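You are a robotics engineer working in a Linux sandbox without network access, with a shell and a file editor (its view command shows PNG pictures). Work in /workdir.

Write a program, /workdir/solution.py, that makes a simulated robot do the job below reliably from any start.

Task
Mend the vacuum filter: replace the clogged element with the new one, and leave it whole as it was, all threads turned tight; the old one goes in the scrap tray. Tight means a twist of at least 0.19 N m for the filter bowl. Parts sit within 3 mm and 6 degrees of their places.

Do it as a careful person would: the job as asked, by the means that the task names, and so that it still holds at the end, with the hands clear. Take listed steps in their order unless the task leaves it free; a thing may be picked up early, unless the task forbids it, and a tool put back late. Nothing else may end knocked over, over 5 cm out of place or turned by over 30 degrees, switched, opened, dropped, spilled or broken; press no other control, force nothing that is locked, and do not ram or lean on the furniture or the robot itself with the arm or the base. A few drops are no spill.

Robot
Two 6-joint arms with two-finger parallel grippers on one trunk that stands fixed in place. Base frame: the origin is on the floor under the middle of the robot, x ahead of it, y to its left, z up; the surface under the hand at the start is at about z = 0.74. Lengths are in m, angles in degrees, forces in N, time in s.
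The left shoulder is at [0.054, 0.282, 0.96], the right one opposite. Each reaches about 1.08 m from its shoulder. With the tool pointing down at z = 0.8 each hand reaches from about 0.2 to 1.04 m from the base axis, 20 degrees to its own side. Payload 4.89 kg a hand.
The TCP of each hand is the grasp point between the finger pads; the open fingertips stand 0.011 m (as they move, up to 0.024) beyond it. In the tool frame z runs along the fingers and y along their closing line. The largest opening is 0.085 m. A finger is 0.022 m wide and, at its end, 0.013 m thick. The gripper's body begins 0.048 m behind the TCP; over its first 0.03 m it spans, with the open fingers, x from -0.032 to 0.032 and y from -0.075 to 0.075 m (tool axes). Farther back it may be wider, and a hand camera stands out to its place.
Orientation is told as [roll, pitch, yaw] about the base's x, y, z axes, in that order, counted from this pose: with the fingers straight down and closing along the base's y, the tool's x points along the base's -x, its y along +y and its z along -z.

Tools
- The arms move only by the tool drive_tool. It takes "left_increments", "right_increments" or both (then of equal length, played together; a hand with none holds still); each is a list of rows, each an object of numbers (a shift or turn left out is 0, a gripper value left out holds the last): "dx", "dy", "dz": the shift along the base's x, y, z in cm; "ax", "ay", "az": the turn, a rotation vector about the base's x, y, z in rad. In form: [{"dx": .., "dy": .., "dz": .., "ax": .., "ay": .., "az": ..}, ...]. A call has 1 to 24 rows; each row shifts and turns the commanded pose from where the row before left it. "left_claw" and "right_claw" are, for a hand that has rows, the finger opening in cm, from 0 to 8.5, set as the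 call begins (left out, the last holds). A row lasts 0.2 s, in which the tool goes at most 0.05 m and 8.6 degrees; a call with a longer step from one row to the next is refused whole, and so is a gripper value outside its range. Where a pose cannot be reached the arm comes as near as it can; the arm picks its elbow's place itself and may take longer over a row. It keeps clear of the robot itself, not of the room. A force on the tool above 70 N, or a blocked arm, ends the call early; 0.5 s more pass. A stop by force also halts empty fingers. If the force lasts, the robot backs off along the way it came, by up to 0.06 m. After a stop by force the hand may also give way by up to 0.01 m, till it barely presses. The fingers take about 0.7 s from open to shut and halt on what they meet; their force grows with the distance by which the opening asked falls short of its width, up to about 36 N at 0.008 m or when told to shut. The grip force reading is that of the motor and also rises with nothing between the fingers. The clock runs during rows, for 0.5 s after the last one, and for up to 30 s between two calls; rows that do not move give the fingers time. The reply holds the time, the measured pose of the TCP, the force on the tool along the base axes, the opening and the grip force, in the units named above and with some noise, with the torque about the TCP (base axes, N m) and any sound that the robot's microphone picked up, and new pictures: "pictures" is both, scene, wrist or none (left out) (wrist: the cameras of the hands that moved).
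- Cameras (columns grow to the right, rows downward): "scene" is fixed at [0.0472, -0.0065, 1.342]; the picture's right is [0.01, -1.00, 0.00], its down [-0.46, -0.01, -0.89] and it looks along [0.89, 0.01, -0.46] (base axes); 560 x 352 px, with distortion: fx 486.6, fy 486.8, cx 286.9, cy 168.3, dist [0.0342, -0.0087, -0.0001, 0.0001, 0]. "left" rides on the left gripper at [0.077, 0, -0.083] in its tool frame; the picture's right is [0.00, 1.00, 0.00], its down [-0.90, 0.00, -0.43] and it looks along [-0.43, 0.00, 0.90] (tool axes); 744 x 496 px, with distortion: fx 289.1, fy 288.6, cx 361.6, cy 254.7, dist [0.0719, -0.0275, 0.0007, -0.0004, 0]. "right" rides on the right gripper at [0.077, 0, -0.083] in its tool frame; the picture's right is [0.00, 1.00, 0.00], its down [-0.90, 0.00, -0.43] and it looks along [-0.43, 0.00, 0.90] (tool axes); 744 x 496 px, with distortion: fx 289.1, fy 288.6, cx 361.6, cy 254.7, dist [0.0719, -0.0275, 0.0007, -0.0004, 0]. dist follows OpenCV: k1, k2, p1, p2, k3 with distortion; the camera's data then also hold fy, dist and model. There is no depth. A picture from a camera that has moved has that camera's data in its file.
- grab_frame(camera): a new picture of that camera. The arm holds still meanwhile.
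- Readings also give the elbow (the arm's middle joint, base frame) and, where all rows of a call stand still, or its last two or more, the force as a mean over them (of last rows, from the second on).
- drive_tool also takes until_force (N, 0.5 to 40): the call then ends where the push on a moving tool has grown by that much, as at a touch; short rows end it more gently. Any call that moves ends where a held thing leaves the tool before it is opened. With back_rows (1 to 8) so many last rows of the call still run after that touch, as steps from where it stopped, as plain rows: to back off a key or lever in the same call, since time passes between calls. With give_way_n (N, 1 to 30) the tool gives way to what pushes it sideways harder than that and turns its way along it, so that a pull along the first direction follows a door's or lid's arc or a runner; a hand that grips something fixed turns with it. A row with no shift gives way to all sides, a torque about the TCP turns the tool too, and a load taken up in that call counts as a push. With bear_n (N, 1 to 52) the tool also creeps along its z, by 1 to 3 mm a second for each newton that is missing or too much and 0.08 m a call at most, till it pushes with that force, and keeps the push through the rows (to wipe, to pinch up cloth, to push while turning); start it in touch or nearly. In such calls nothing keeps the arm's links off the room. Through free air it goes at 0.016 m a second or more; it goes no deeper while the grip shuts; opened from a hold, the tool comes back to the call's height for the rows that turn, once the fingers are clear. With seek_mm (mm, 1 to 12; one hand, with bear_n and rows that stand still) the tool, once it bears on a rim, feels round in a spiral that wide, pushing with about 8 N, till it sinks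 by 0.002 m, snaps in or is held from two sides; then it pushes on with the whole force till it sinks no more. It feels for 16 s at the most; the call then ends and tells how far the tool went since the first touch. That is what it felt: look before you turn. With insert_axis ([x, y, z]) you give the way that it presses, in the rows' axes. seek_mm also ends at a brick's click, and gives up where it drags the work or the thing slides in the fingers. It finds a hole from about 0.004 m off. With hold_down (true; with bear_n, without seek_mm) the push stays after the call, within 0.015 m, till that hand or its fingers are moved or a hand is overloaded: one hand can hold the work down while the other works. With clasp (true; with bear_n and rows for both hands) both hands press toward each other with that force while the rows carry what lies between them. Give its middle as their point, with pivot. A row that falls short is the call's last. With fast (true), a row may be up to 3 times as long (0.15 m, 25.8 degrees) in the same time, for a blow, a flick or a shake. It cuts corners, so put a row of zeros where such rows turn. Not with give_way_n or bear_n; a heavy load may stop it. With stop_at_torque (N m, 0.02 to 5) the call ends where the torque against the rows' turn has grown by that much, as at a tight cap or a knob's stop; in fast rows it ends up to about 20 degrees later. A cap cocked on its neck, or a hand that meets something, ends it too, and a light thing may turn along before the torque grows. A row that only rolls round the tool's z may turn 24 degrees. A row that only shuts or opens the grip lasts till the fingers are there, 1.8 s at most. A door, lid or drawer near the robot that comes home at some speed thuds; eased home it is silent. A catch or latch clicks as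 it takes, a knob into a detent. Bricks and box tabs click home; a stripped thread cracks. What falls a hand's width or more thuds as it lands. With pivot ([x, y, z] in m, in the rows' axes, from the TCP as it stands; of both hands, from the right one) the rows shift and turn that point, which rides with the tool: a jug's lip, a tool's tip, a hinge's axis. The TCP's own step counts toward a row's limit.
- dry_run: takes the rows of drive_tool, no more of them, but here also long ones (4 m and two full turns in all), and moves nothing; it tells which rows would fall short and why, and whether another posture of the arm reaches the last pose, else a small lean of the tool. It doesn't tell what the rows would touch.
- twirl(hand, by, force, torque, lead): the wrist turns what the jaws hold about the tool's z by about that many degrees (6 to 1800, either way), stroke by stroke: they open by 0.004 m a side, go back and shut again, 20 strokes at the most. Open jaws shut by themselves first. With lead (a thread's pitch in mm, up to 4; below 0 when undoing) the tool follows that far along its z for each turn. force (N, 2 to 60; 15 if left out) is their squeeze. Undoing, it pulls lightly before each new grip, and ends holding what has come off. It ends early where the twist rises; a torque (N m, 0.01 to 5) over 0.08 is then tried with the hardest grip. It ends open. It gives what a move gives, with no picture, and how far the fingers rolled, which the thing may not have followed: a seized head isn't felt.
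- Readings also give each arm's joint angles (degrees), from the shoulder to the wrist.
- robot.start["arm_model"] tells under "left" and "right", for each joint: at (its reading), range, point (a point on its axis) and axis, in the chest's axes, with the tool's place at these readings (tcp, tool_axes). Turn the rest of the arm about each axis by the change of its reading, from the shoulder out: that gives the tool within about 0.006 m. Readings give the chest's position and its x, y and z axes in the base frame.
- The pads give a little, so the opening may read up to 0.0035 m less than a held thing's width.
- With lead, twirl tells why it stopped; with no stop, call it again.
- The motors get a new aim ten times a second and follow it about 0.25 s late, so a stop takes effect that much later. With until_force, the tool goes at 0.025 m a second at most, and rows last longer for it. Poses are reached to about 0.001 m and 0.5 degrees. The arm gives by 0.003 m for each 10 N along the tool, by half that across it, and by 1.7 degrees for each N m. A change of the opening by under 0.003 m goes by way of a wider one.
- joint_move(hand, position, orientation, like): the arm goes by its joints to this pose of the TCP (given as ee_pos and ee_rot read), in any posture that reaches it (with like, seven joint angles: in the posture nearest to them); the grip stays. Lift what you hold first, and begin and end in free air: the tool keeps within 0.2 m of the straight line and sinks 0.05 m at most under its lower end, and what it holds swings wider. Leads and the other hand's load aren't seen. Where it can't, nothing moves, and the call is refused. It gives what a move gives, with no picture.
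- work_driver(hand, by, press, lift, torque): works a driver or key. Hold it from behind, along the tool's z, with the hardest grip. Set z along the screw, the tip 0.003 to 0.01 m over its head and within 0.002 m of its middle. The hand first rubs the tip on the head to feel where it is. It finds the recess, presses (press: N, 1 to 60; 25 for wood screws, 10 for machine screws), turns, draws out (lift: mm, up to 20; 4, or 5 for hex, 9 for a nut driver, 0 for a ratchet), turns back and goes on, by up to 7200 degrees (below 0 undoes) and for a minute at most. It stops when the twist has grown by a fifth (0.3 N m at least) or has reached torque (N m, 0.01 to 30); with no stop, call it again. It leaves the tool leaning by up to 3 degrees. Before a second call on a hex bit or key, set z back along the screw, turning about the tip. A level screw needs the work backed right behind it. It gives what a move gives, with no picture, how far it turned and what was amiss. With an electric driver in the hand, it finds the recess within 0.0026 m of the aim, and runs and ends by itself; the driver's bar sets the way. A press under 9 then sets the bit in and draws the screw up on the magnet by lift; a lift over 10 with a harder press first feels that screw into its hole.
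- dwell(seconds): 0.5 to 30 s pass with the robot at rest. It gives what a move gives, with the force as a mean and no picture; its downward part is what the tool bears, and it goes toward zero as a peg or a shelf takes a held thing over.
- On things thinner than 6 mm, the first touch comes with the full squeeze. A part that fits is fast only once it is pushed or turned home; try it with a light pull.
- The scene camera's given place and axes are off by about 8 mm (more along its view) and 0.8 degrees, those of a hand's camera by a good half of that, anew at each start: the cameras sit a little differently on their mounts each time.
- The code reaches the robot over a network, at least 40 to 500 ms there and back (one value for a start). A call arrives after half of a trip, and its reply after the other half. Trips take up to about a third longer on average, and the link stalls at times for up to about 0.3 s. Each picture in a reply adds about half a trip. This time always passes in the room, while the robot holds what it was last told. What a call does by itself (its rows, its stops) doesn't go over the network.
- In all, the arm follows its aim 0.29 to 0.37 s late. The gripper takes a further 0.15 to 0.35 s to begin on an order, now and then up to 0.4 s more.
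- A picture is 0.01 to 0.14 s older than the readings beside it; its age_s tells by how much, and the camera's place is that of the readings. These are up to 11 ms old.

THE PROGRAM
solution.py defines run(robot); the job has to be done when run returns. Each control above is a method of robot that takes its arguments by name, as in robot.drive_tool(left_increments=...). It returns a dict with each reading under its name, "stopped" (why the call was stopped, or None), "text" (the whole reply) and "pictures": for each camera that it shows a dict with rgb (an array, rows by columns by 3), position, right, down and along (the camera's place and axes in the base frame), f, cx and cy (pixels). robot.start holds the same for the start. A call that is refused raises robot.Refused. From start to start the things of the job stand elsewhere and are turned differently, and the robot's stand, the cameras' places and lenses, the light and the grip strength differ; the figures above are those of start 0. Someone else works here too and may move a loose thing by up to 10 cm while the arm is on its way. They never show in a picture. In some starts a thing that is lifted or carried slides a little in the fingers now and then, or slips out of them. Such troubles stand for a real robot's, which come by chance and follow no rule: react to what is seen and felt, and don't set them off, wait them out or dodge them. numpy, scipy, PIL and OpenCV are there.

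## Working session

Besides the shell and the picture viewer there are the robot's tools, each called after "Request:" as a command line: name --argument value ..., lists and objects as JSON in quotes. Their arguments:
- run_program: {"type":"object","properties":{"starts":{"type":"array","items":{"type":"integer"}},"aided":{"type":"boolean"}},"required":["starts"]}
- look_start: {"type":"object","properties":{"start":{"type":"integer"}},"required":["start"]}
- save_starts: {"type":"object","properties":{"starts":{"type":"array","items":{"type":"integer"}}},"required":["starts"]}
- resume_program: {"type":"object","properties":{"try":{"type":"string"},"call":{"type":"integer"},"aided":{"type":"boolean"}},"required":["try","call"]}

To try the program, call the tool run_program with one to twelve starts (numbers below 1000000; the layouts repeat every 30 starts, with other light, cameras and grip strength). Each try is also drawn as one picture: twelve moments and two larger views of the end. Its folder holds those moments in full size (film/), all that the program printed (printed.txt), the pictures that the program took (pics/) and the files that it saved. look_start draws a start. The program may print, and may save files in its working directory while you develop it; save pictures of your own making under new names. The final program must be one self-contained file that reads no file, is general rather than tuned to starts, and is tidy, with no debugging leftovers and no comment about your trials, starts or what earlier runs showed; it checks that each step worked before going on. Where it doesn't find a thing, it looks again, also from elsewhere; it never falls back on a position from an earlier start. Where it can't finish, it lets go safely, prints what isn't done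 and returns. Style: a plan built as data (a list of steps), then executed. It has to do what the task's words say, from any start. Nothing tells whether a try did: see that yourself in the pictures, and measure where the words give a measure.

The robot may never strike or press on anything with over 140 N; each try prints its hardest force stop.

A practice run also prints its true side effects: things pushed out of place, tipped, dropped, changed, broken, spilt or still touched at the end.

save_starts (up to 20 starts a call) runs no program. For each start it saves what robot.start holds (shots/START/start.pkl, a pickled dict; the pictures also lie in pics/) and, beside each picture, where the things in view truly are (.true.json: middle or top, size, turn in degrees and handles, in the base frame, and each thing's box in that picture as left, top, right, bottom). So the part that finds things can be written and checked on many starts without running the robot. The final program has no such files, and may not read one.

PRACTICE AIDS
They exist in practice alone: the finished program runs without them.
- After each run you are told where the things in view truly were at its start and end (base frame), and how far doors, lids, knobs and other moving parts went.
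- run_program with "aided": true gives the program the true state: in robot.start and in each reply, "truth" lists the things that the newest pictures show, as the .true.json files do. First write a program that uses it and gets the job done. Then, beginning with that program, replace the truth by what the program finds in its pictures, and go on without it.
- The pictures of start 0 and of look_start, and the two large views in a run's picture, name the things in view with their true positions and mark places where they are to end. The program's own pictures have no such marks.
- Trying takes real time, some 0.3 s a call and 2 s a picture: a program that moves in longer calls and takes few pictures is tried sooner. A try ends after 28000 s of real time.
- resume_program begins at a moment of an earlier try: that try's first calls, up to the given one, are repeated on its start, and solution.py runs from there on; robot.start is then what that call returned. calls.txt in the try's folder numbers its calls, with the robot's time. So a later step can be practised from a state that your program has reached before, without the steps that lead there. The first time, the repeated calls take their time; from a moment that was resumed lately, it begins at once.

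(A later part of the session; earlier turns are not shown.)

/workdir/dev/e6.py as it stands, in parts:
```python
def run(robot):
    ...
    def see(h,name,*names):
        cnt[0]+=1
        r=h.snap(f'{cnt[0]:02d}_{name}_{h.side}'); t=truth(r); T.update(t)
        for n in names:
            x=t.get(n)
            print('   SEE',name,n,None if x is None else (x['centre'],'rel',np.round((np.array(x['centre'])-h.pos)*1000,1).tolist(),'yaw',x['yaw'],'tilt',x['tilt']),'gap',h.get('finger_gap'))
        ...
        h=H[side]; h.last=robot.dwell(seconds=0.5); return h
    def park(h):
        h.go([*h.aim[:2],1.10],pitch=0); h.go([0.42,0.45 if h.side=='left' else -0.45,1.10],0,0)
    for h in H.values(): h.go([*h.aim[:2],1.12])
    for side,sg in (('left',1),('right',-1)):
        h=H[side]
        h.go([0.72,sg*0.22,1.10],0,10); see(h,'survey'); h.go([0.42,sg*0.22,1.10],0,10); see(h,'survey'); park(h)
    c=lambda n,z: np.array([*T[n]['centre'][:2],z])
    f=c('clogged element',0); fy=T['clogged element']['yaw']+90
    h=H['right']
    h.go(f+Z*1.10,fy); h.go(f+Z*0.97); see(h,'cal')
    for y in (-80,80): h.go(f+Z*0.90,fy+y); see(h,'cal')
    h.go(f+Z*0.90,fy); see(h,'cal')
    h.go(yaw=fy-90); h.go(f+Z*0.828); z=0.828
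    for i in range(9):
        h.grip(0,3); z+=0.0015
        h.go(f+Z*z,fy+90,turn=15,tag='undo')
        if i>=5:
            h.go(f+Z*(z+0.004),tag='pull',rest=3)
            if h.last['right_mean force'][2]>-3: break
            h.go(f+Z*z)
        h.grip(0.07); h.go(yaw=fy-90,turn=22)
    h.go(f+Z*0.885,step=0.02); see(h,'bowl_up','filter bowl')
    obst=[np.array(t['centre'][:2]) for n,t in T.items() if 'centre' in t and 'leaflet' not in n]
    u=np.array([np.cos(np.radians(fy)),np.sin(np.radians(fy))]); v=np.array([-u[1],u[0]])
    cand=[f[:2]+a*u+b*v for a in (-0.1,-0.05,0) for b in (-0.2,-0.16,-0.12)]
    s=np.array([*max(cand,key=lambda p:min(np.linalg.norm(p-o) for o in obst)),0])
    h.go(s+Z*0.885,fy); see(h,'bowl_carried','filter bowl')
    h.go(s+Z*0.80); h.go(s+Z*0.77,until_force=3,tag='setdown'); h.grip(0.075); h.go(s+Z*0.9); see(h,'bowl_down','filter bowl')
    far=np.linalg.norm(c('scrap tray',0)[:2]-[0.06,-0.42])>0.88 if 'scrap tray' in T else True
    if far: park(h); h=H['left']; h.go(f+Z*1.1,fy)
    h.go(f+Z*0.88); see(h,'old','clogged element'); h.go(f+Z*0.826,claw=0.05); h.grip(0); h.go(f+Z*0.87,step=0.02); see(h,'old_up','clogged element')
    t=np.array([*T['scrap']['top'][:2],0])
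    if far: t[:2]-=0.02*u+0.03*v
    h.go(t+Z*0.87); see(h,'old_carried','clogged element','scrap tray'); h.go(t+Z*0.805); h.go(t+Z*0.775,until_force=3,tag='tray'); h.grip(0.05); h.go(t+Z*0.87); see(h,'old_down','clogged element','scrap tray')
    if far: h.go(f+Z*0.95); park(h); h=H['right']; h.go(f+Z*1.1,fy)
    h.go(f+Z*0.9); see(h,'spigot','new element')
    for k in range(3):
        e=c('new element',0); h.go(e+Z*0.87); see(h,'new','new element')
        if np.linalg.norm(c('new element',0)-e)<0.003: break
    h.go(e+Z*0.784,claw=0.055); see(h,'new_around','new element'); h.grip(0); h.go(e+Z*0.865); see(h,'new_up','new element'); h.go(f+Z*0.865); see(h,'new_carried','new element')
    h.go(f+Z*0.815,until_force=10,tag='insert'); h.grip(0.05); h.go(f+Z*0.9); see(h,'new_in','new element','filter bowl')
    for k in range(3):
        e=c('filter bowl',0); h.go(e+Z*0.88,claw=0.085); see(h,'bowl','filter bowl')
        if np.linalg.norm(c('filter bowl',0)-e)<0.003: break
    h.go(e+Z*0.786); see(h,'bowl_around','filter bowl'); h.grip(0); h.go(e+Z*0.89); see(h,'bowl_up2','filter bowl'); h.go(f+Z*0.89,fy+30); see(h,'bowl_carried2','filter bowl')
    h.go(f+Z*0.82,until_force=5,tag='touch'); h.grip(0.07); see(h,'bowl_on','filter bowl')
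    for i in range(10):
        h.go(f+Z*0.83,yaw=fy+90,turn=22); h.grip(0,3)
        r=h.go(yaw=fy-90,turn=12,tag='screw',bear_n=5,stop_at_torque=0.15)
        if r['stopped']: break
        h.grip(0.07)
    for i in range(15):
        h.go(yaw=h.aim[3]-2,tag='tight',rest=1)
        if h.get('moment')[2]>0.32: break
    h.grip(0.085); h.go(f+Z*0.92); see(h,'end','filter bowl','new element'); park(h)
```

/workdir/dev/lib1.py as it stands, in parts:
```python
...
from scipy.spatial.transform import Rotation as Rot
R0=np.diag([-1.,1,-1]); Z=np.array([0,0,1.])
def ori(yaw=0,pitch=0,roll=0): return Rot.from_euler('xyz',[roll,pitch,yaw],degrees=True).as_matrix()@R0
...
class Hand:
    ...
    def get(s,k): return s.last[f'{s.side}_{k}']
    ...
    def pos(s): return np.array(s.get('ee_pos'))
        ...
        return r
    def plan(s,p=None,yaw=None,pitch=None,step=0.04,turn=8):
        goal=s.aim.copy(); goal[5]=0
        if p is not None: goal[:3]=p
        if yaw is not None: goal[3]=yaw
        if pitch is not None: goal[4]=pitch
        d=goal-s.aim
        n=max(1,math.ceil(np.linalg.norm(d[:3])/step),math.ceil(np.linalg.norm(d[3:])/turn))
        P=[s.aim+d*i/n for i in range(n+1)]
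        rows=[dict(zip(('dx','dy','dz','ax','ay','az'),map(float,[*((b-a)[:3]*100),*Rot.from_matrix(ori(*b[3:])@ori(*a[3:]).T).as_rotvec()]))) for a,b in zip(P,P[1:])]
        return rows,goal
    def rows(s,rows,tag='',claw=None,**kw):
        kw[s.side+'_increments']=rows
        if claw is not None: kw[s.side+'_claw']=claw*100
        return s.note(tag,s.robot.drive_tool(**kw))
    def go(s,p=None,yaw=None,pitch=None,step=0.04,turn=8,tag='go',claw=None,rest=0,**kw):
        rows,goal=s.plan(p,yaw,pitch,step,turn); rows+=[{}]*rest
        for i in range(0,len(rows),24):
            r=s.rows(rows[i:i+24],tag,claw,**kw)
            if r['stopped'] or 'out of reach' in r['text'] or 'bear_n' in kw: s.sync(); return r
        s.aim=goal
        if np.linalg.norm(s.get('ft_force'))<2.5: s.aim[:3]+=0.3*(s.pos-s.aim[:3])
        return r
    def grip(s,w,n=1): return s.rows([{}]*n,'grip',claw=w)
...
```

```bash
cd /workdir; for s in 0 1 3 4 5 6; do echo == $s; grep -E "SEE (bowl_up|bowl_carried|old_up|old_carried|new_up|new_carried|new|old_down) |TEXT" runs/008_start$s/printed.txt | grep -v "as much as was asked" | sed "s/'//g; s/   SEE //; s/filter bowl//; s/clogged element//; s/new element//" | grep -v "scrap tray" | cut -c1-170; done
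```

```text
== 0
bowl_up  ([0.766, -0.061, 0.872], rel, [-0.4, 1.1, -12.7], yaw, -135.0, tilt, 0) gap 0.0533
bowl_carried  ([0.555, -0.132, 0.873], rel, [0.6, -1.5, -11.5], yaw, 135.0, tilt, 0) gap 0.0533
    TEXT: [left hand out of reach, approached as far as the arm can: row 16 (row 16: joint 3 at its end (1 is at the shoulder); short by 0.023 m and 2.0 degrees)]
old_up  ([0.768, -0.061, 0.851], rel, [0.9, -0.9, -18.0], yaw, -136.0, tilt, 0) gap 0.0298
old_carried  ([0.882, 0.109, 0.851], rel, [1.1, 0.5, -19.6], yaw, -136.0, tilt, 0) gap 0.0298
old_down  ([0.885, 0.113, 0.77], rel, [1.5, 2.1, -98.8], yaw, -136.0, tilt, 0) gap 0.0495
    TEXT: [left hand out of reach, approached as far as the arm can: row 3 (row 3: joint 3 at its end (1 is at the shoulder); short by 0.01 m and 0.0 degrees)]
new  ([0.878, -0.087, 0.766], rel, [1.3, -0.7, -104.8], yaw, 84.0, tilt, 0) gap 0.0751
new_up  ([0.878, -0.084, 0.835], rel, [-2.5, 1.7, -30.0], yaw, 90.0, tilt, 1) gap 0.0289
new_carried  ([0.764, -0.059, 0.833], rel, [-0.7, 1.6, -30.3], yaw, 90.0, tilt, 1) gap 0.0289
== 1
bowl_up  ([0.385, 0.0, 0.873], rel, [-0.5, 0.2, -11.5], yaw, 90.0, tilt, 0) gap 0.0529
bowl_carried  ([0.287, -0.12, 0.874], rel, [1.2, -0.6, -12.4], yaw, -4.0, tilt, 0) gap 0.0529
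old_up  ([0.385, 0.0, 0.852], rel, [0.3, 0.3, -18.7], yaw, -90.0, tilt, 0) gap 0.0301
old_carried  ([0.364, 0.236, 0.854], rel, [-0.1, -0.3, -19.1], yaw, -90.0, tilt, 0) gap 0.0301
old_down  ([0.366, 0.234, 0.77], rel, [2.1, 0.1, -100.5], yaw, -90.0, tilt, 0) gap 0.05
new  ([0.335, -0.189, 0.766], rel, [-0.2, 1.2, -101.3], yaw, -168.0, tilt, 0) gap 0.05
new_up  ([0.336, -0.19, 0.848], rel, [-1.0, 0.1, -15.7], yaw, -167.0, tilt, 0) gap 0.029
new_carried  ([0.385, 0.002, 0.849], rel, [1.6, -0.5, -16.2], yaw, -167.0, tilt, 0) gap 0.029
== 3
bowl_up  ([0.767, -0.059, 0.873], rel, [0.2, 1.5, -12.5], yaw, -134.0, tilt, 0) gap 0.0535
bowl_carried  ([0.626, -0.202, 0.875], rel, [0.7, -1.9, -11.6], yaw, 136.0, tilt, 0) gap 0.0535
    TEXT: [left hand out of reach, approached as far as the arm can: row 16 (row 16: joint 3 at its end (1 is at the shoulder); short by 0.021 m and 1.0 degrees)]
old_up  ([0.767, -0.061, 0.851], rel, [0.1, -0.8, -19.9], yaw, -135.0, tilt, 0) gap 0.0298
old_carried  ([0.884, 0.112, 0.852], rel, [1.3, 0.2, -20.4], yaw, -135.0, tilt, 0) gap 0.0298
old_down  ([0.884, 0.113, 0.77], rel, [1.2, 1.1, -100.2], yaw, -135.0, tilt, 0) gap 0.0497
    TEXT: [left hand out of reach, approached as far as the arm can: row 4 (row 4: joint 3 at its end (1 is at the shoulder); short by 0.039 m and 0.0 degrees)]
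new  ([0.638, -0.107, 0.766], rel, [1.6, 1.2, -103.2], yaw, 88.0, tilt, 0) gap 0.0753
new_up  ([0.638, -0.107, 0.848], rel, [-0.8, -0.2, -16.1], yaw, 88.0, tilt, 0) gap 0.0294
new_carried  ([0.767, -0.06, 0.848], rel, [-1.0, 0.3, -17.4], yaw, 88.0, tilt, 0) gap 0.0294
== 4
bowl_up  ([0.385, -0.001, 0.875], rel, [-0.7, -0.1, -11.2], yaw, 89.0, tilt, 1) gap 0.053
bowl_carried  ([0.386, -0.119, 0.875], rel, [-0.3, -0.4, -12.7], yaw, -1.0, tilt, 1) gap 0.053
old_up  ([0.384, 0.0, 0.852], rel, [-0.4, -0.2, -18.3], yaw, -90.0, tilt, 0) gap 0.0303
old_carried  ([0.363, 0.236, 0.852], rel, [-1.7, 1.3, -18.5], yaw, -90.0, tilt, 0) gap 0.0303
old_down  ([0.364, 0.236, 0.77], rel, [-0.8, 0.2, -100.6], yaw, -90.0, tilt, 0) gap 0.05
new  ([0.285, -0.22, 0.766], rel, [-1.1, 0.4, -104.4], yaw, 157.0, tilt, 0) gap 0.05
new_up  ([0.285, -0.22, 0.847], rel, [0.2, -0.4, -18.4], yaw, 157.0, tilt, 0) gap 0.0295
new_carried  ([0.385, 0.0, 0.848], rel, [-0.4, 0.9, -16.5], yaw, 157.0, tilt, 0) gap 0.0295
== 5
bowl_up  ([0.385, -0.101, 0.873], rel, [-0.5, -0.9, -11.6], yaw, -88.0, tilt, 0) gap 0.0533
bowl_carried  ([0.284, -0.301, 0.873], rel, [-1.5, 0.8, -11.9], yaw, -174.0, tilt, 0) gap 0.0533
    TEXT: ["right hand out of reach, approached as far as the arm can: row 3 (row 3: the arm would meet the robots body; short by 0.028 m and 0.0 degrees)"]
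    TEXT: ["right hand out of reach, approached as far as the arm can: row 1 (row 1: the arm would meet the robots body; short by 0.028 m and 0.0 degrees)"]
old_up  ([0.386, -0.102, 0.832], rel, [2.8, -0.5, -37.6], yaw, -89.0, tilt, 1) gap 0.0297
old_carried  ([0.366, 0.135, 0.832], rel, [2.6, -0.8, -37.9], yaw, -89.0, tilt, 1) gap 0.0297
old_down  ([0.367, 0.135, 0.77], rel, [2.6, -0.2, -99.8], yaw, -89.0, tilt, 0) gap 0.0499
new  ([0.512, -0.146, 0.766], rel, [-1.1, 0.1, -106.0], yaw, 146.0, tilt, 0) gap 0.0499
new_up  ([0.511, -0.145, 0.847], rel, [-1.2, 0.2, -16.9], yaw, 146.0, tilt, 0) gap 0.0303
new_carried  ([0.385, -0.102, 0.848], rel, [0.0, 1.9, -16.6], yaw, 146.0, tilt, 0) gap 0.0303
    TEXT: ["right hand out of reach, approached as far as the arm can: row 2 (row 2: the arm would meet the robots body; short by 0.014 m and 0.0 degrees)"]
    TEXT: [stopped in row 2 (right hand): the held thing left the tool; the commanded pose is now the measured one]
== 6
bowl_up  ([0.434, -0.1, 0.873], rel, [0.5, 0.1, -10.6], yaw, -89.0, tilt, 0) gap 0.053
bowl_carried  ([0.335, -0.3, 0.872], rel, [-0.7, 0.6, -11.1], yaw, -179.0, tilt, 0) gap 0.053
old_up  ([0.435, -0.102, 0.85], rel, [0.6, -0.1, -17.7], yaw, -90.0, tilt, 0) gap 0.0298
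old_carried  ([0.417, 0.133, 0.851], rel, [-0.9, 0.6, -17.6], yaw, -90.0, tilt, 0) gap 0.0298
old_down  ([0.415, 0.132, 0.77], rel, [-1.1, -2.6, -101.3], yaw, -90.0, tilt, 0) gap 0.0496
new  ([0.397, 0.014, 0.766], rel, [2.2, -1.6, -103.7], yaw, -93.0, tilt, 0) gap 0.0496
new_up  ([0.399, 0.016, 0.848], rel, [0.3, 0.2, -18.5], yaw, -94.0, tilt, 0) gap 0.0299
new_carried  ([0.434, -0.101, 0.847], rel, [0.0, -1.0, -17.7], yaw, -94.0, tilt, 0) gap 0.0299
```

```bash
cd /workdir; grep -A4 "SEE old " runs/008_start5/printed.txt | cut -c1-170;  cat > dev/e7.py <<'E'
import builtins
LOG=open('log.txt','w')
def print(*a): builtins.print(*a,file=LOG,flush=True)
def run(robot):
    h=Hand(robot,'right')
    h.go([0.42,-0.2,1.1],0,0); h.go([0.42,-0.2,0.95])
    aim=h.pos.copy()
    def mv(d,n=1,tag='',**kw):
        nonlocal aim
        h.rows([dict(dx=d[0]*100/n,dy=d[1]*100/n,dz=d[2]*100/n)]*n,tag,**kw); aim=aim+d
        print('ERR',tag,np.round((h.pos-aim)*1000,1),h.get('ee_rot'))
    for i in range(6): mv(np.array([0,0,0.08*(-1)**(i+1)]),2,'big')
    for i in range(6): mv(np.array([0,0,0.08*(-1)**(i+1)]),12,'bigslow')
    for i in range(6): mv(np.array([0,0,0.02*(-1)**(i+1)]),2,'mid')
    for i in range(6): mv(np.array([0,0,0.02*(-1)**(i+1)]),2,'miduntil',until_force=10)
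    for i in range(6): mv(np.array([0,0,0.002*(-1)**(i+1)]),1,'small')
    for i in range(6): mv(np.array([0.0004*(-1)**(i+1),0,0]),1,'tiny')
    for i in range(3): mv(np.array([0,0,0]),1,'zero')
E
cat dev/lib1.py dev/e7.py > solution.py
```

```text
   SEE old clogged element ([0.385, -0.1, 0.808], 'rel', [0.6, -2.0, -68.2], 'yaw', -90.0, 'tilt', 0) gap 0.0753
[go] t=112.9 p=[0.3828, -0.0996, 0.8244] r=[-0.2, 0.2, 0.0] F=[0.3, -0.6, -0.2] M=[0.0, 0.01, 0.0] gap=0.0501 g=0.0
[grip] t=114.9 p=[0.3828, -0.0996, 0.8246] r=[-0.1, 0.1, 0.0] F=[-0.03, -0.12, 0.21] M=[0.02, 0.0, 0.02] gap=0.0297 g=29.5
[go] t=116.4 p=[0.3832, -0.1015, 0.8696] r=[-0.1, 0.2, 0.0] F=[0.0, -0.7, 0.4] M=[0.0, 0.01, -0.02] gap=0.0297 g=29.7
   SEE old_up clogged element ([0.386, -0.102, 0.832], 'rel', [2.8, -0.5, -37.6], 'yaw', -89.0, 'tilt', 1) gap 0.0297
```

Request:
run_program --starts '[6]' --aided true

```text
start 6: the program ran to its end; ended at 63 s after 41 calls; force stops 0; side effects: none; picture: runs/009_start6/film.png
truly, at the start (base frame, m): new element middle [0.397, 0.014, 0.766], turned -93.0 degrees; filter bowl middle [0.435, -0.1, 0.817], turned -90.0 degrees; clogged element middle [0.435, -0.1, 0.808], turned -90.0 degrees; scrap top [0.415, 0.135, 0.744], turned -90.0 degrees; white sensor block middle [0.665, -0.42, 0.749], turned 12.0 degrees; filter leaflet middle [0.681, -0.014, 0.873], turned -101.0 degrees; wet pulp pot middle [0.465, -0.44, 0.756], turned -103.0 degrees; scrap tray middle [0.415, 0.135, 0.757], turned -90.0 degrees; paint brush middle [0.855, -0.52, 0.748], turned -110.0 degrees
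truly, at the end (base frame, m): new element middle [0.397, 0.014, 0.766], turned -93.0 degrees; filter bowl middle [0.435, -0.1, 0.817], turned -90.0 degrees; clogged element middle [0.435, -0.1, 0.808], turned -90.0 degrees; scrap top [0.415, 0.135, 0.744], turned -90.0 degrees; wet pulp pot middle [0.465, -0.44, 0.756], turned -103.0 degrees; filter leaflet middle [0.681, -0.014, 0.873], turned -101.0 degrees; white sensor block middle [0.665, -0.42, 0.749], turned 12.0 degrees; scrap tray middle [0.415, 0.135, 0.757], turned -90.0 degrees
```

```bash
cd /workdir; grep ERR runs/009_start6/log.txt
```

```text
ERR big [0.4 2.2 1.9] [0.0, 0.1, -0.1]
ERR big [-2.5  0.5  5.2] [0.0, -0.1, 0.0]
ERR big [0.6 0.9 3.1] [0.0, 0.2, 0.0]
ERR big [-0.4  3.1  3.2] [-0.1, -0.1, 0.0]
ERR big [-2.8  6.1  2. ] [-0.1, 0.0, 0.0]
ERR big [0.2 2.9 0.1] [0.0, -0.1, 0.0]
ERR bigslow [0.1 1.2 0.2] [-0.1, 0.0, 0.0]
ERR bigslow [-0.8  1.3  2. ] [-0.1, 0.0, 0.0]
ERR bigslow [1.4 0.4 2.1] [-0.1, 0.0, 0.0]
ERR bigslow [-1.3  3.7  1.2] [-0.1, 0.0, 0.0]
ERR bigslow [0.4 2.  0.8] [-0.1, 0.0, 0.0]
ERR bigslow [1.  0.9 1.1] [-0.1, 0.0, 0.0]
ERR mid [0.7 1.  0.1] [-0.1, 0.0, 0.0]
ERR mid [0.8 3.4 0.1] [-0.1, 0.0, 0.0]
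ERR mid [-1.3  1.9  1.2] [-0.1, 0.0, 0.0]
ERR mid [ 0.2 -0.3  1.7] [-0.1, 0.0, 0.0]
ERR mid [-0.6 -0.2  1.7] [-0.1, 0.0, 0.0]
ERR mid [-0.4 -1.5  3.5] [-0.1, 0.0, 0.0]
ERR miduntil [-0.5 -1.8  1.5] [-0.1, 0.0, 0.0]
ERR miduntil [-0.2  0.6  1.5] [-0.1, 0.0, 0.0]
ERR miduntil [0.  0.5 2.4] [-0.1, 0.0, 0.0]
ERR miduntil [-0.8 -0.4  2.7] [-0.1, 0.0, 0.0]
ERR miduntil [-0.4  0.8  1.3] [-0.1, 0.0, 0.0]
ERR miduntil [0.1 2.5 1.7] [-0.1, 0.0, 0.0]
ERR small [-0.5  2.1  1.4] [-0.1, 0.0, 0.0]
ERR small [0.1 0.7 0.9] [-0.1, 0.0, 0.0]
ERR small [0.3 2.3 0.7] [-0.1, 0.0, 0.0]
ERR small [-0.1  1.2  1. ] [-0.1, 0.0, 0.0]
ERR small [1.2 1.4 0.2] [-0.1, 0.0, 0.0]
ERR small [0.8 0.8 1.4] [-0.1, 0.0, 0.0]
ERR tiny [1.3 2.1 1.5] [-0.1, 0.0, 0.0]
ERR tiny [1.3 1.2 2.2] [-0.1, 0.0, 0.0]
ERR tiny [0.3 2.2 1.4] [-0.1, 0.0, 0.0]
ERR tiny [0.3 1.1 1.2] [-0.1, 0.0, 0.0]
ERR tiny [0.8 1.1 1.2] [-0.1, 0.0, 0.0]
ERR tiny [0.4 1.1 1.2] [-0.1, 0.0, 0.0]
ERR zero [0.4 1.1 1.2] [-0.1, 0.0, 0.0]
ERR zero [0.4 1.1 1.2] [-0.1, 0.0, 0.0]
ERR zero [0.4 1.1 1.2] [-0.1, 0.0, 0.0]
```

```bash
cd /workdir; python3 - <<'E'
s=open('dev/lib1.py').read()
s=s.replace("""        P=[s.aim+d*i/n for i in range(n+1)]
""","""        P=[s.aim+d*i/n for i in range(n+1)]
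        L=np.linalg.norm(d[:3])
        if L>0.003 and ease:
            P=P[:-1]+[goal-np.r_[d[:3]/L*k,0,0,0] for k in (0.001,0.0002,0)]
""").replace("def plan(s,p=None,yaw=None,pitch=None,step=0.04,turn=8):","def plan(s,p=None,yaw=None,pitch=None,step=0.04,turn=8,ease=True):")
s=s.replace("s.plan(p,yaw,pitch,step,turn); rows","s.plan(p,yaw,pitch,step,turn,not kw); rows")
s=s.replace("        s.aim=goal\n","        s.aim=goal; print('   ERR',np.round((s.pos-goal[:3])*1000,1))\n")
s=s.replace("R0=np.diag","import builtins\nLOG=open('log.txt','w')\ndef print(*a): builtins.print(*a,file=LOG,flush=True)\nR0=np.diag",1)
open('dev/lib1.py','w').write(s)
s=open('dev/e6.py').read()
s=s.replace("h.go(f+Z*0.83,yaw=fy+90,turn=22); h.grip(0,3)","h.go(f+Z*0.83); h.go(yaw=fy+90,turn=22); h.grip(0,3)")
s=s.replace("for b in (-0.2,-0.16,-0.12)]","for b in (-0.16,-0.12)]")
s=s.replace("        if r['stopped']: break\n        h.grip(0.07)","        see(h,'screw','filter bowl')\n        if r['stopped']: break\n        h.grip(0.07)")
open('dev/e6.py','w').write(s)
E
cat dev/lib1.py dev/e6.py > solution.py
```

```text
(no output)
```

Request:
run_program --starts '[7,8,10,11,12,13,14,15]' --aided true

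```text
start 7: the program ran to its end; ended at 319 s after 177 calls; force stops 0; side effects: vf bowl on the floor; picture: runs/010_start7/film.png
truly, at the start (base frame, m): new element middle [0.439, -0.216, 0.766], turned -74.0 degrees; filter bowl middle [0.435, 0.0, 0.817], turned -90.0 degrees; clogged element middle [0.435, 0.0, 0.808], turned -90.0 degrees; scrap top [0.415, 0.235, 0.744], turned -90.0 degrees; white sensor block middle [0.665, -0.32, 0.749], turned 12.0 degrees; scrap tray middle [0.415, 0.235, 0.757], turned -90.0 degrees; filter leaflet middle [0.639, 0.008, 0.873], turned -88.0 degrees; wet pulp pot middle [0.465, -0.34, 0.756], turned -103.0 degrees; paint brush middle [0.855, -0.42, 0.748], turned -110.0 degrees
truly, at the end (base frame, m): new element middle [0.435, 0.0, 0.808], turned -74.0 degrees; filter bowl middle [0.445, -0.591, 0.028], turned -115.0 degrees; clogged element middle [0.415, 0.235, 0.77], turned -90.0 degrees; scrap top [0.415, 0.235, 0.744], turned -90.0 degrees; wet pulp pot middle [0.465, -0.34, 0.756], turned -103.0 degrees; scrap tray middle [0.415, 0.235, 0.757], turned -90.0 degrees; white sensor block middle [0.665, -0.32, 0.749], turned 12.0 degrees

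start 8: the program ran to its end; ended at 261 s after 142 calls; force stops 0; side effects: none; picture: runs/010_start8/film.png
truly, at the start (base frame, m): new element middle [0.447, -0.124, 0.766], turned 70.0 degrees; filter bowl middle [0.485, 0.0, 0.817], turned -90.0 degrees; clogged element middle [0.485, 0.0, 0.808], turned -90.0 degrees; scrap top [0.465, 0.235, 0.744], turned -90.0 degrees; scrap tray middle [0.465, 0.235, 0.757], turned -90.0 degrees; wet pulp pot middle [0.515, -0.34, 0.756], turned -103.0 degrees; filter leaflet middle [0.788, 0.012, 0.873], turned -97.0 degrees; white sensor block middle [0.715, -0.32, 0.749], turned 12.0 degrees
truly, at the end (base frame, m): new element middle [0.485, 0.0, 0.808], turned 75.0 degrees; filter bowl middle [0.485, 0.0, 0.817], turned -143.0 degrees; clogged element middle [0.463, 0.234, 0.77], turned -90.0 degrees; scrap top [0.465, 0.235, 0.744], turned -90.0 degrees; wet pulp pot middle [0.515, -0.34, 0.756], turned -103.0 degrees; scrap tray middle [0.465, 0.235, 0.757], turned -90.0 degrees

start 10: the program ran to its end; ended at 326 s after 183 calls; force stops 0; side effects: none; picture: runs/010_start10/film.png
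truly, at the start (base frame, m): new element middle [0.475, -0.199, 0.766], turned -93.0 degrees; filter bowl middle [0.435, -0.05, 0.817], turned -90.0 degrees; clogged element middle [0.435, -0.05, 0.808], turned -90.0 degrees; scrap top [0.415, 0.185, 0.744], turned -90.0 degrees; filter leaflet middle [0.719, 0.061, 0.873], turned -83.0 degrees; scrap tray middle [0.415, 0.185, 0.757], turned -90.0 degrees; white sensor block middle [0.665, -0.37, 0.749], turned 12.0 degrees; wet pulp pot middle [0.465, -0.39, 0.756], turned -103.0 degrees; paint brush middle [0.855, -0.47, 0.748], turned -110.0 degrees
truly, at the end (base frame, m): new element middle [0.435, -0.05, 0.808], turned -74.0 degrees; filter bowl middle [0.338, -0.077, 0.768], turned -3.0 degrees; clogged element middle [0.416, 0.185, 0.77], turned -90.0 degrees; scrap top [0.415, 0.185, 0.744], turned -90.0 degrees; wet pulp pot middle [0.465, -0.39, 0.756], turned -103.0 degrees; white sensor block middle [0.665, -0.37, 0.749], turned 12.0 degrees; scrap tray middle [0.415, 0.185, 0.757], turned -90.0 degrees

start 11: the program ran to its end; ended at 240 s after 141 calls; force stops 0; side effects: none; picture: runs/010_start11/film.png
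truly, at the start (base frame, m): new element middle [0.462, -0.257, 0.766], turned -109.0 degrees; filter bowl middle [0.485, -0.1, 0.817], turned -90.0 degrees; clogged element middle [0.485, -0.1, 0.808], turned -90.0 degrees; scrap top [0.465, 0.135, 0.744], turned -90.0 degrees; scrap tray middle [0.465, 0.135, 0.757], turned -90.0 degrees; filter leaflet middle [0.701, -0.042, 0.873], turned -82.0 degrees; wet pulp pot middle [0.515, -0.44, 0.756], turned -103.0 degrees; white sensor block middle [0.715, -0.42, 0.749], turned 12.0 degrees
truly, at the end (base frame, m): new element middle [0.485, -0.1, 0.808], turned -109.0 degrees; filter bowl middle [0.485, -0.1, 0.817], turned -141.0 degrees; clogged element middle [0.465, 0.135, 0.77], turned -90.0 degrees; scrap top [0.465, 0.135, 0.744], turned -90.0 degrees; wet pulp pot middle [0.515, -0.44, 0.756], turned -103.0 degrees

start 12: the program ran to its end; ended at 230 s after 146 calls; force stops 0; side effects: none; picture: runs/010_start12/film.png
truly, at the start (base frame, m): new element middle [0.418, -0.319, 0.766], turned 177.0 degrees; filter bowl middle [0.385, -0.05, 0.817], turned -90.0 degrees; clogged element middle [0.385, -0.05, 0.808], turned -90.0 degrees; scrap top [0.365, 0.185, 0.744], turned -90.0 degrees; white sensor block middle [0.615, -0.37, 0.749], turned 12.0 degrees; filter leaflet middle [0.574, 0.014, 0.873], turned -95.0 degrees; wet pulp pot middle [0.415, -0.39, 0.756], turned -103.0 degrees; paint brush middle [0.805, -0.47, 0.748], turned -110.0 degrees; scrap tray middle [0.365, 0.185, 0.757], turned -90.0 degrees
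truly, at the end (base frame, m): new element middle [0.385, -0.05, 0.808], turned 172.0 degrees; filter bowl middle [0.385, -0.05, 0.821], turned 162.0 degrees; clogged element middle [0.363, 0.185, 0.77], turned -90.0 degrees; scrap top [0.365, 0.185, 0.744], turned -90.0 degrees; wet pulp pot middle [0.415, -0.39, 0.756], turned -103.0 degrees; white sensor block middle [0.615, -0.37, 0.749], turned 12.0 degrees; scrap tray middle [0.365, 0.185, 0.757], turned -90.0 degrees

start 13: the program ran to its end; ended at 260 s after 143 calls; force stops 0; side effects: none; picture: runs/010_start13/film.png
truly, at the start (base frame, m): new element middle [0.353, -0.219, 0.766], turned 97.0 degrees; filter bowl middle [0.385, 0.05, 0.817], turned -90.0 degrees; clogged element middle [0.385, 0.05, 0.808], turned -90.0 degrees; scrap top [0.365, 0.285, 0.744], turned -90.0 degrees; filter leaflet middle [0.58, 0.098, 0.873], turned -87.0 degrees; scrap tray middle [0.365, 0.285, 0.757], turned -90.0 degrees; white sensor block middle [0.615, -0.27, 0.749], turned 12.0 degrees; wet pulp pot middle [0.415, -0.29, 0.756], turned -103.0 degrees; paint brush middle [0.805, -0.37, 0.748], turned -110.0 degrees
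truly, at the end (base frame, m): new element middle [0.385, 0.05, 0.808], turned 98.0 degrees; filter bowl middle [0.385, 0.05, 0.817], turned -143.0 degrees; clogged element middle [0.366, 0.285, 0.77], turned -90.0 degrees; scrap top [0.365, 0.285, 0.744], turned -90.0 degrees; wet pulp pot middle [0.415, -0.29, 0.756], turned -103.0 degrees; scrap tray middle [0.365, 0.285, 0.757], turned -90.0 degrees; white sensor block middle [0.615, -0.27, 0.749], turned 12.0 degrees

start 14: the program ran to its end; ended at 290 s after 152 calls; force stops 0; side effects: none; picture: runs/010_start14/film.png
truly, at the start (base frame, m): new element middle [0.419, -0.226, 0.766], turned -153.0 degrees; filter bowl middle [0.385, 0.0, 0.817], turned -90.0 degrees; clogged element middle [0.385, 0.0, 0.808], turned -90.0 degrees; scrap top [0.365, 0.235, 0.744], turned -90.0 degrees; wet pulp pot middle [0.415, -0.34, 0.756], turned -103.0 degrees; filter leaflet middle [0.646, -0.012, 0.873], turned -90.0 degrees; white sensor block middle [0.615, -0.32, 0.749], turned 12.0 degrees; scrap tray middle [0.365, 0.235, 0.757], turned -90.0 degrees
truly, at the end (base frame, m): new element middle [0.385, 0.0, 0.808], turned -153.0 degrees; filter bowl middle [0.385, 0.0, 0.818], turned -36.0 degrees; clogged element middle [0.364, 0.235, 0.77], turned -90.0 degrees; scrap top [0.365, 0.235, 0.744], turned -90.0 degrees; wet pulp pot middle [0.415, -0.34, 0.756], turned -103.0 degrees; scrap tray middle [0.365, 0.235, 0.757], turned -90.0 degrees; white sensor block middle [0.615, -0.32, 0.749], turned 12.0 degrees

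start 15: the program ran to its end; ended at 259 s after 143 calls; force stops 6, the hardest at 91 N; side effects: none; picture: runs/010_start15/film.png
truly, at the start (base frame, m): new element middle [0.524, -0.162, 0.766], turned -156.0 degrees; filter bowl middle [0.435, -0.05, 0.817], turned -90.0 degrees; clogged element middle [0.435, -0.05, 0.808], turned -90.0 degrees; scrap top [0.415, 0.185, 0.744], turned -90.0 degrees; scrap tray middle [0.415, 0.185, 0.757], turned -90.0 degrees; white sensor block middle [0.665, -0.37, 0.749], turned 12.0 degrees; filter leaflet middle [0.709, -0.039, 0.873], turned -89.0 degrees; wet pulp pot middle [0.465, -0.39, 0.756], turned -103.0 degrees
truly, at the end (base frame, m): new element middle [0.59, -0.045, 0.754], turned 31.0 degrees; filter bowl middle [0.435, -0.05, 0.817], turned -43.0 degrees; clogged element middle [0.435, -0.05, 0.808], turned -88.0 degrees; scrap top [0.415, 0.185, 0.744], turned -90.0 degrees; wet pulp pot middle [0.465, -0.39, 0.756], turned -103.0 degrees; white sensor block middle [0.665, -0.37, 0.749], turned 12.0 degrees; scrap tray middle [0.415, 0.185, 0.757], turned -90.0 degrees
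```

```bash
cd /workdir; for s in 7 8 10 11 12 13 14 15; do echo == $s; grep -E "SEE (bowl_carried|bowl_carried2|old_carried|new_carried|new|bowl|end) |TEXT" runs/010_start$s/log.txt | grep -v -e "as much as was asked" -e "torque grew"| sed "s/'//g; s/   SEE //; s/filter bowl//; s/clogged element//; s/new element//; s/ gap.*//" | grep -v "scrap tray" | cut -c1-150; done
```

```text
== 7
    TEXT: [stopped in row 11 (right hand): the held thing left the tool; the commanded pose is now the measured one]
bowl_carried  ([0.307, -0.001, 0.768], rel, [-57.9, 83.6, -115.4], yaw, 145.0, tilt, 92)
    TEXT: [heard: thud]
old_carried  ([0.417, 0.236, 0.85], rel, [0.5, -0.6, -19.1], yaw, -90.0, tilt, 0)
new  ([0.439, -0.216, 0.766], rel, [1.3, 1.9, -104.7], yaw, -74.0, tilt, 0)
new_carried  ([0.433, 0.001, 0.846], rel, [-1.9, -0.2, -19.0], yaw, -75.0, tilt, 0)
bowl  ([0.445, -0.591, 0.028], rel, [1.6, -0.1, -849.3], yaw, -115.0, tilt, 92)
bowl_carried2  ([0.445, -0.591, 0.028], rel, [9.5, -588.8, -863.0], yaw, -115.0, tilt, 92)
end  ([0.445, -0.591, 0.028], rel, [11.8, -591.6, -891.2], yaw, -115.0, tilt, 92)
end  ([0.435, 0.0, 0.808], rel, [1.8, -0.6, -111.2], yaw, -74.0, tilt, 0)
== 8
bowl_carried  ([0.386, -0.16, 0.874], rel, [0.2, -1.0, -10.8], yaw, -180.0, tilt, 0)
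old_carried  ([0.462, 0.235, 0.852], rel, [-1.1, -0.4, -17.7], yaw, -90.0, tilt, 0)
new  ([0.447, -0.124, 0.766], rel, [-2.7, -2.0, -102.9], yaw, 70.0, tilt, 0)
new_carried  ([0.487, 0.001, 0.846], rel, [0.6, 1.5, -17.7], yaw, 70.0, tilt, 0)
bowl  ([0.405, -0.247, 0.775], rel, [0.4, 1.3, -105.6], yaw, -179.0, tilt, 0)
bowl_carried2  ([0.482, 0.0, 0.879], rel, [-1.4, -0.3, -10.2], yaw, -149.0, tilt, 0)
end  ([0.485, 0.0, 0.817], rel, [0.5, 0.7, -101.7], yaw, -143.0, tilt, 0)
end  ([0.485, 0.0, 0.808], rel, [0.5, 0.7, -110.7], yaw, 75.0, tilt, 0)
== 10
bowl_carried  ([0.336, -0.17, 0.874], rel, [0.9, 0.8, -11.4], yaw, 0.0, tilt, 0)
old_carried  ([0.416, 0.185, 0.851], rel, [0.1, -0.7, -18.5], yaw, -90.0, tilt, 0)
new  ([0.475, -0.199, 0.766], rel, [2.2, 0.6, -105.4], yaw, -93.0, tilt, 0)
new_carried  ([0.434, -0.051, 0.847], rel, [0.1, 1.2, -19.0], yaw, -93.0, tilt, 0)
bowl  ([0.336, -0.169, 0.775], rel, [1.0, -0.9, -103.8], yaw, 0.0, tilt, 0)
    TEXT: [stopped in row 5 (right hand): the held thing left the tool; the commanded pose is now the measured one]
bowl_carried2  ([0.338, -0.077, 0.768], rel, [-97.9, -26.3, -122.1], yaw, -3.0, tilt, 92)
end  ([0.338, -0.077, 0.768], rel, [-96.1, -27.7, -151.8], yaw, -3.0, tilt, 92)
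end  ([0.435, -0.05, 0.808], rel, [0.9, -0.7, -111.8], yaw, -74.0, tilt, 0)
== 11
bowl_carried  ([0.386, -0.22, 0.874], rel, [1.0, 0.0, -10.4], yaw, -179.0, tilt, 0)
old_carried  ([0.465, 0.134, 0.852], rel, [-0.1, -0.2, -18.4], yaw, -90.0, tilt, 0)
new  ([0.462, -0.257, 0.766], rel, [-1.5, -0.5, -104.2], yaw, -109.0, tilt, 0)
new_carried  ([0.486, -0.1, 0.847], rel, [-0.3, -0.4, -17.2], yaw, -109.0, tilt, 0)
bowl  ([0.386, -0.22, 0.775], rel, [-0.6, -0.8, -105.8], yaw, -179.0, tilt, 0)
bowl_carried2  ([0.485, -0.1, 0.88], rel, [1.5, 0.0, -11.2], yaw, -149.0, tilt, 0)
end  ([0.485, -0.1, 0.817], rel, [0.7, 1.5, -102.5], yaw, -141.0, tilt, 0)
end  ([0.485, -0.1, 0.808], rel, [0.7, 1.5, -111.5], yaw, -109.0, tilt, 0)
== 12
bowl_carried  ([0.285, -0.211, 0.874], rel, [0.6, 0.4, -11.5], yaw, 0.0, tilt, 0)
old_carried  ([0.364, 0.185, 0.854], rel, [-0.5, -1.1, -17.9], yaw, -90.0, tilt, 0)
new  ([0.418, -0.319, 0.766], rel, [-1.1, 0.0, -102.0], yaw, 177.0, tilt, 0)
new_carried  ([0.385, -0.05, 0.85], rel, [-0.4, 0.2, -16.7], yaw, 177.0, tilt, 1)
bowl  ([0.286, -0.211, 0.775], rel, [0.3, -1.3, -106.2], yaw, 0.0, tilt, 0)
bowl_carried2  ([0.386, -0.049, 0.878], rel, [0.1, 0.3, -11.7], yaw, 31.0, tilt, 0)
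end  ([0.385, -0.05, 0.821], rel, [-0.7, 1.2, -99.6], yaw, 162.0, tilt, 0)
end  ([0.385, -0.05, 0.808], rel, [-0.7, 1.2, -112.6], yaw, 172.0, tilt, 0)
== 13
bowl_carried  ([0.285, -0.07, 0.874], rel, [-1.1, 0.6, -11.2], yaw, -178.0, tilt, 1)
old_carried  ([0.365, 0.284, 0.852], rel, [0.4, 0.0, -17.1], yaw, -90.0, tilt, 0)
new  ([0.353, -0.219, 0.766], rel, [1.0, -0.4, -102.9], yaw, 97.0, tilt, 0)
new_carried  ([0.385, 0.05, 0.847], rel, [-0.2, 0.0, -17.7], yaw, 97.0, tilt, 0)
bowl  ([0.285, -0.07, 0.775], rel, [0.2, -0.5, -105.0], yaw, -178.0, tilt, 0)
bowl_carried2  ([0.384, 0.05, 0.879], rel, [-0.9, -0.2, -11.3], yaw, -149.0, tilt, 0)
end  ([0.385, 0.05, 0.817], rel, [1.1, -0.5, -103.8], yaw, -143.0, tilt, 0)
end  ([0.385, 0.05, 0.808], rel, [1.1, -0.5, -112.8], yaw, 98.0, tilt, 0)
== 14
bowl_carried  ([0.286, -0.12, 0.873], rel, [1.1, -0.6, -12.2], yaw, -179.0, tilt, 0)
old_carried  ([0.363, 0.236, 0.851], rel, [-1.2, -0.8, -18.7], yaw, -90.0, tilt, 0)
new  ([0.419, -0.226, 0.766], rel, [-0.7, 1.7, -104.2], yaw, -153.0, tilt, 0)
new_carried  ([0.384, 0.0, 0.845], rel, [-2.1, -0.2, -19.8], yaw, -153.0, tilt, 0)
bowl  ([0.286, -0.12, 0.775], rel, [0.7, 0.5, -105.6], yaw, -179.0, tilt, 0)
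bowl_carried2  ([0.384, 0.0, 0.878], rel, [0.9, 1.1, -11.2], yaw, -149.0, tilt, 0)
end  ([0.385, 0.0, 0.818], rel, [2.8, -1.4, -102.7], yaw, -36.0, tilt, 0)
end  ([0.385, 0.0, 0.808], rel, [2.8, -1.4, -112.7], yaw, -153.0, tilt, 0)
== 15
    TEXT: [stopped in row 5 (right hand): the held thing left the tool; the commanded pose is now the measured one]
bowl_carried  ([0.435, -0.05, 0.826], rel, [98.3, 159.6, -60.5], yaw, -78.0, tilt, 0)
    TEXT: [stops so far: 1, the hardest at 70 N, stopped in row 4 (right hand): the force on the tool passed its limit at 70 N (the readings are from 
    TEXT: [stops so far: 2, the hardest at 80 N, stopped in row 3 (right hand): the force on the tool passed its limit at 80 N (the readings are from 
old_carried  ([0.435, -0.05, 0.808], rel, [2.1, -0.7, -28.9], yaw, -90.0, tilt, 0)
    TEXT: [stops so far: 3, the hardest at 91 N, stopped in row 3 (right hand): the force on the tool passed its limit at 91 N (the readings are from 
    TEXT: [stops so far: 3, the hardest at 91 N]
    TEXT: [stops so far: 4, the hardest at 91 N, stopped in row 3 (right hand): the force on the tool passed its limit at 80 N (the readings are from 
    TEXT: [stops so far: 4, the hardest at 91 N]
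    TEXT: [stops so far: 4, the hardest at 91 N]
new  ([0.524, -0.162, 0.766], rel, [2.5, -3.5, -101.8], yaw, -156.0, tilt, 0)
    TEXT: [stops so far: 4, the hardest at 91 N]
    TEXT: [stops so far: 4, the hardest at 91 N]
    TEXT: [stops so far: 4, the hardest at 91 N]
    TEXT: [stops so far: 5, the hardest at 91 N, stopped in row 5 (right hand): the force on the tool passed its limit at 77 N (the readings are from 
new_carried  ([0.469, -0.088, 0.85], rel, [3.3, -1.2, -18.2], yaw, -159.0, tilt, 4)
    TEXT: [stops so far: 5, the hardest at 91 N]
    TEXT: [stops so far: 5, the hardest at 91 N]
    TEXT: [stops so far: 5, the hardest at 91 N]
bowl  ([0.435, -0.05, 0.826], rel, [0.7, -0.4, -54.8], yaw, -46.0, tilt, 0)
    TEXT: [stops so far: 6, the hardest at 91 N, stopped in row 4 (right hand): the force on the tool passed its limit at 70 N (the readings are from 
    TEXT: [stops so far: 6, the hardest at 91 N]
    TEXT: [stops so far: 6, the hardest at 91 N, stopped in row 3 (right hand): the held thing left the tool; the commanded pose is now the measured o
    TEXT: [stops so far: 6, the hardest at 91 N]
bowl_carried2  ([0.435, -0.05, 0.826], rel, [0.1, -0.4, -51.6], yaw, -46.0, tilt, 0)
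    TEXT: [stops so far: 6, the hardest at 91 N]
    TEXT: [stops so far: 6, the hardest at 91 N]
    TEXT: [stops so far: 6, the hardest at 91 N]
    TEXT: [stops so far: 6, the hardest at 91 N]
    TEXT: [stops so far: 6, the hardest at 91 N]
    TEXT: [stops so far: 6, the hardest at 91 N]
    TEXT: [stops so far: 6, the hardest at 91 N]
    TEXT: [stops so far: 6, the hardest at 91 N]
    TEXT: [stops so far: 6, the hardest at 91 N]
    TEXT: [stops so far: 6, the hardest at 91 N]
    TEXT: [stops so far: 6, the hardest at 91 N]
    TEXT: [stops so far: 6, the hardest at 91 N]
    TEXT: [stops so far: 6, the hardest at 91 N]
    TEXT: [stops so far: 6, the hardest at 91 N]
    TEXT: [stops so far: 6, the hardest at 91 N]
    TEXT: [stops so far: 6, the hardest at 91 N]
    TEXT: [stops so far: 6, the hardest at 91 N]
    TEXT: [stops so far: 6, the hardest at 91 N]
    TEXT: [stops so far: 6, the hardest at 91 N]
    TEXT: [stops so far: 6, the hardest at 91 N]
    TEXT: [stops so far: 6, the hardest at 91 N]
    TEXT: [stops so far: 6, the hardest at 91 N]
    TEXT: [stops so far: 6, the hardest at 91 N]
    TEXT: [stops so far: 6, the hardest at 91 N]
    TEXT: [stops so far: 6, the hardest at 91 N]
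    TEXT: [stops so far: 6, the hardest at 91 N]
    TEXT: [stops so far: 6, the hardest at 91 N]
    TEXT: [stops so far: 6, the hardest at 91 N]
    TEXT: [stops so far: 6, the hardest at 91 N]
    TEXT: [stops so far: 6, the hardest at 91 N]
    TEXT: [stops so far: 6, the hardest at 91 N]
    TEXT: [stops so far: 6, the hardest at 91 N]
    TEXT: [stops so far: 6, the hardest at 91 N]
    TEXT: [stops so far: 6, the hardest at 91 N]
    TEXT: [stops so far: 6, the hardest at 91 N]
    TEXT: [stops so far: 6, the hardest at 91 N]
    TEXT: [stops so far: 6, the hardest at 91 N]
end  ([0.435, -0.05, 0.817], rel, [-0.6, -0.8, -104.7], yaw, -43.0, tilt, 0)
end  ([0.59, -0.045, 0.754], rel, [154.4, 4.2, -167.7], yaw, 31.0, tilt, 90)
    TEXT: [stops so far: 6, the hardest at 91 N]
    TEXT: [stops so far: 6, the hardest at 91 N]
```

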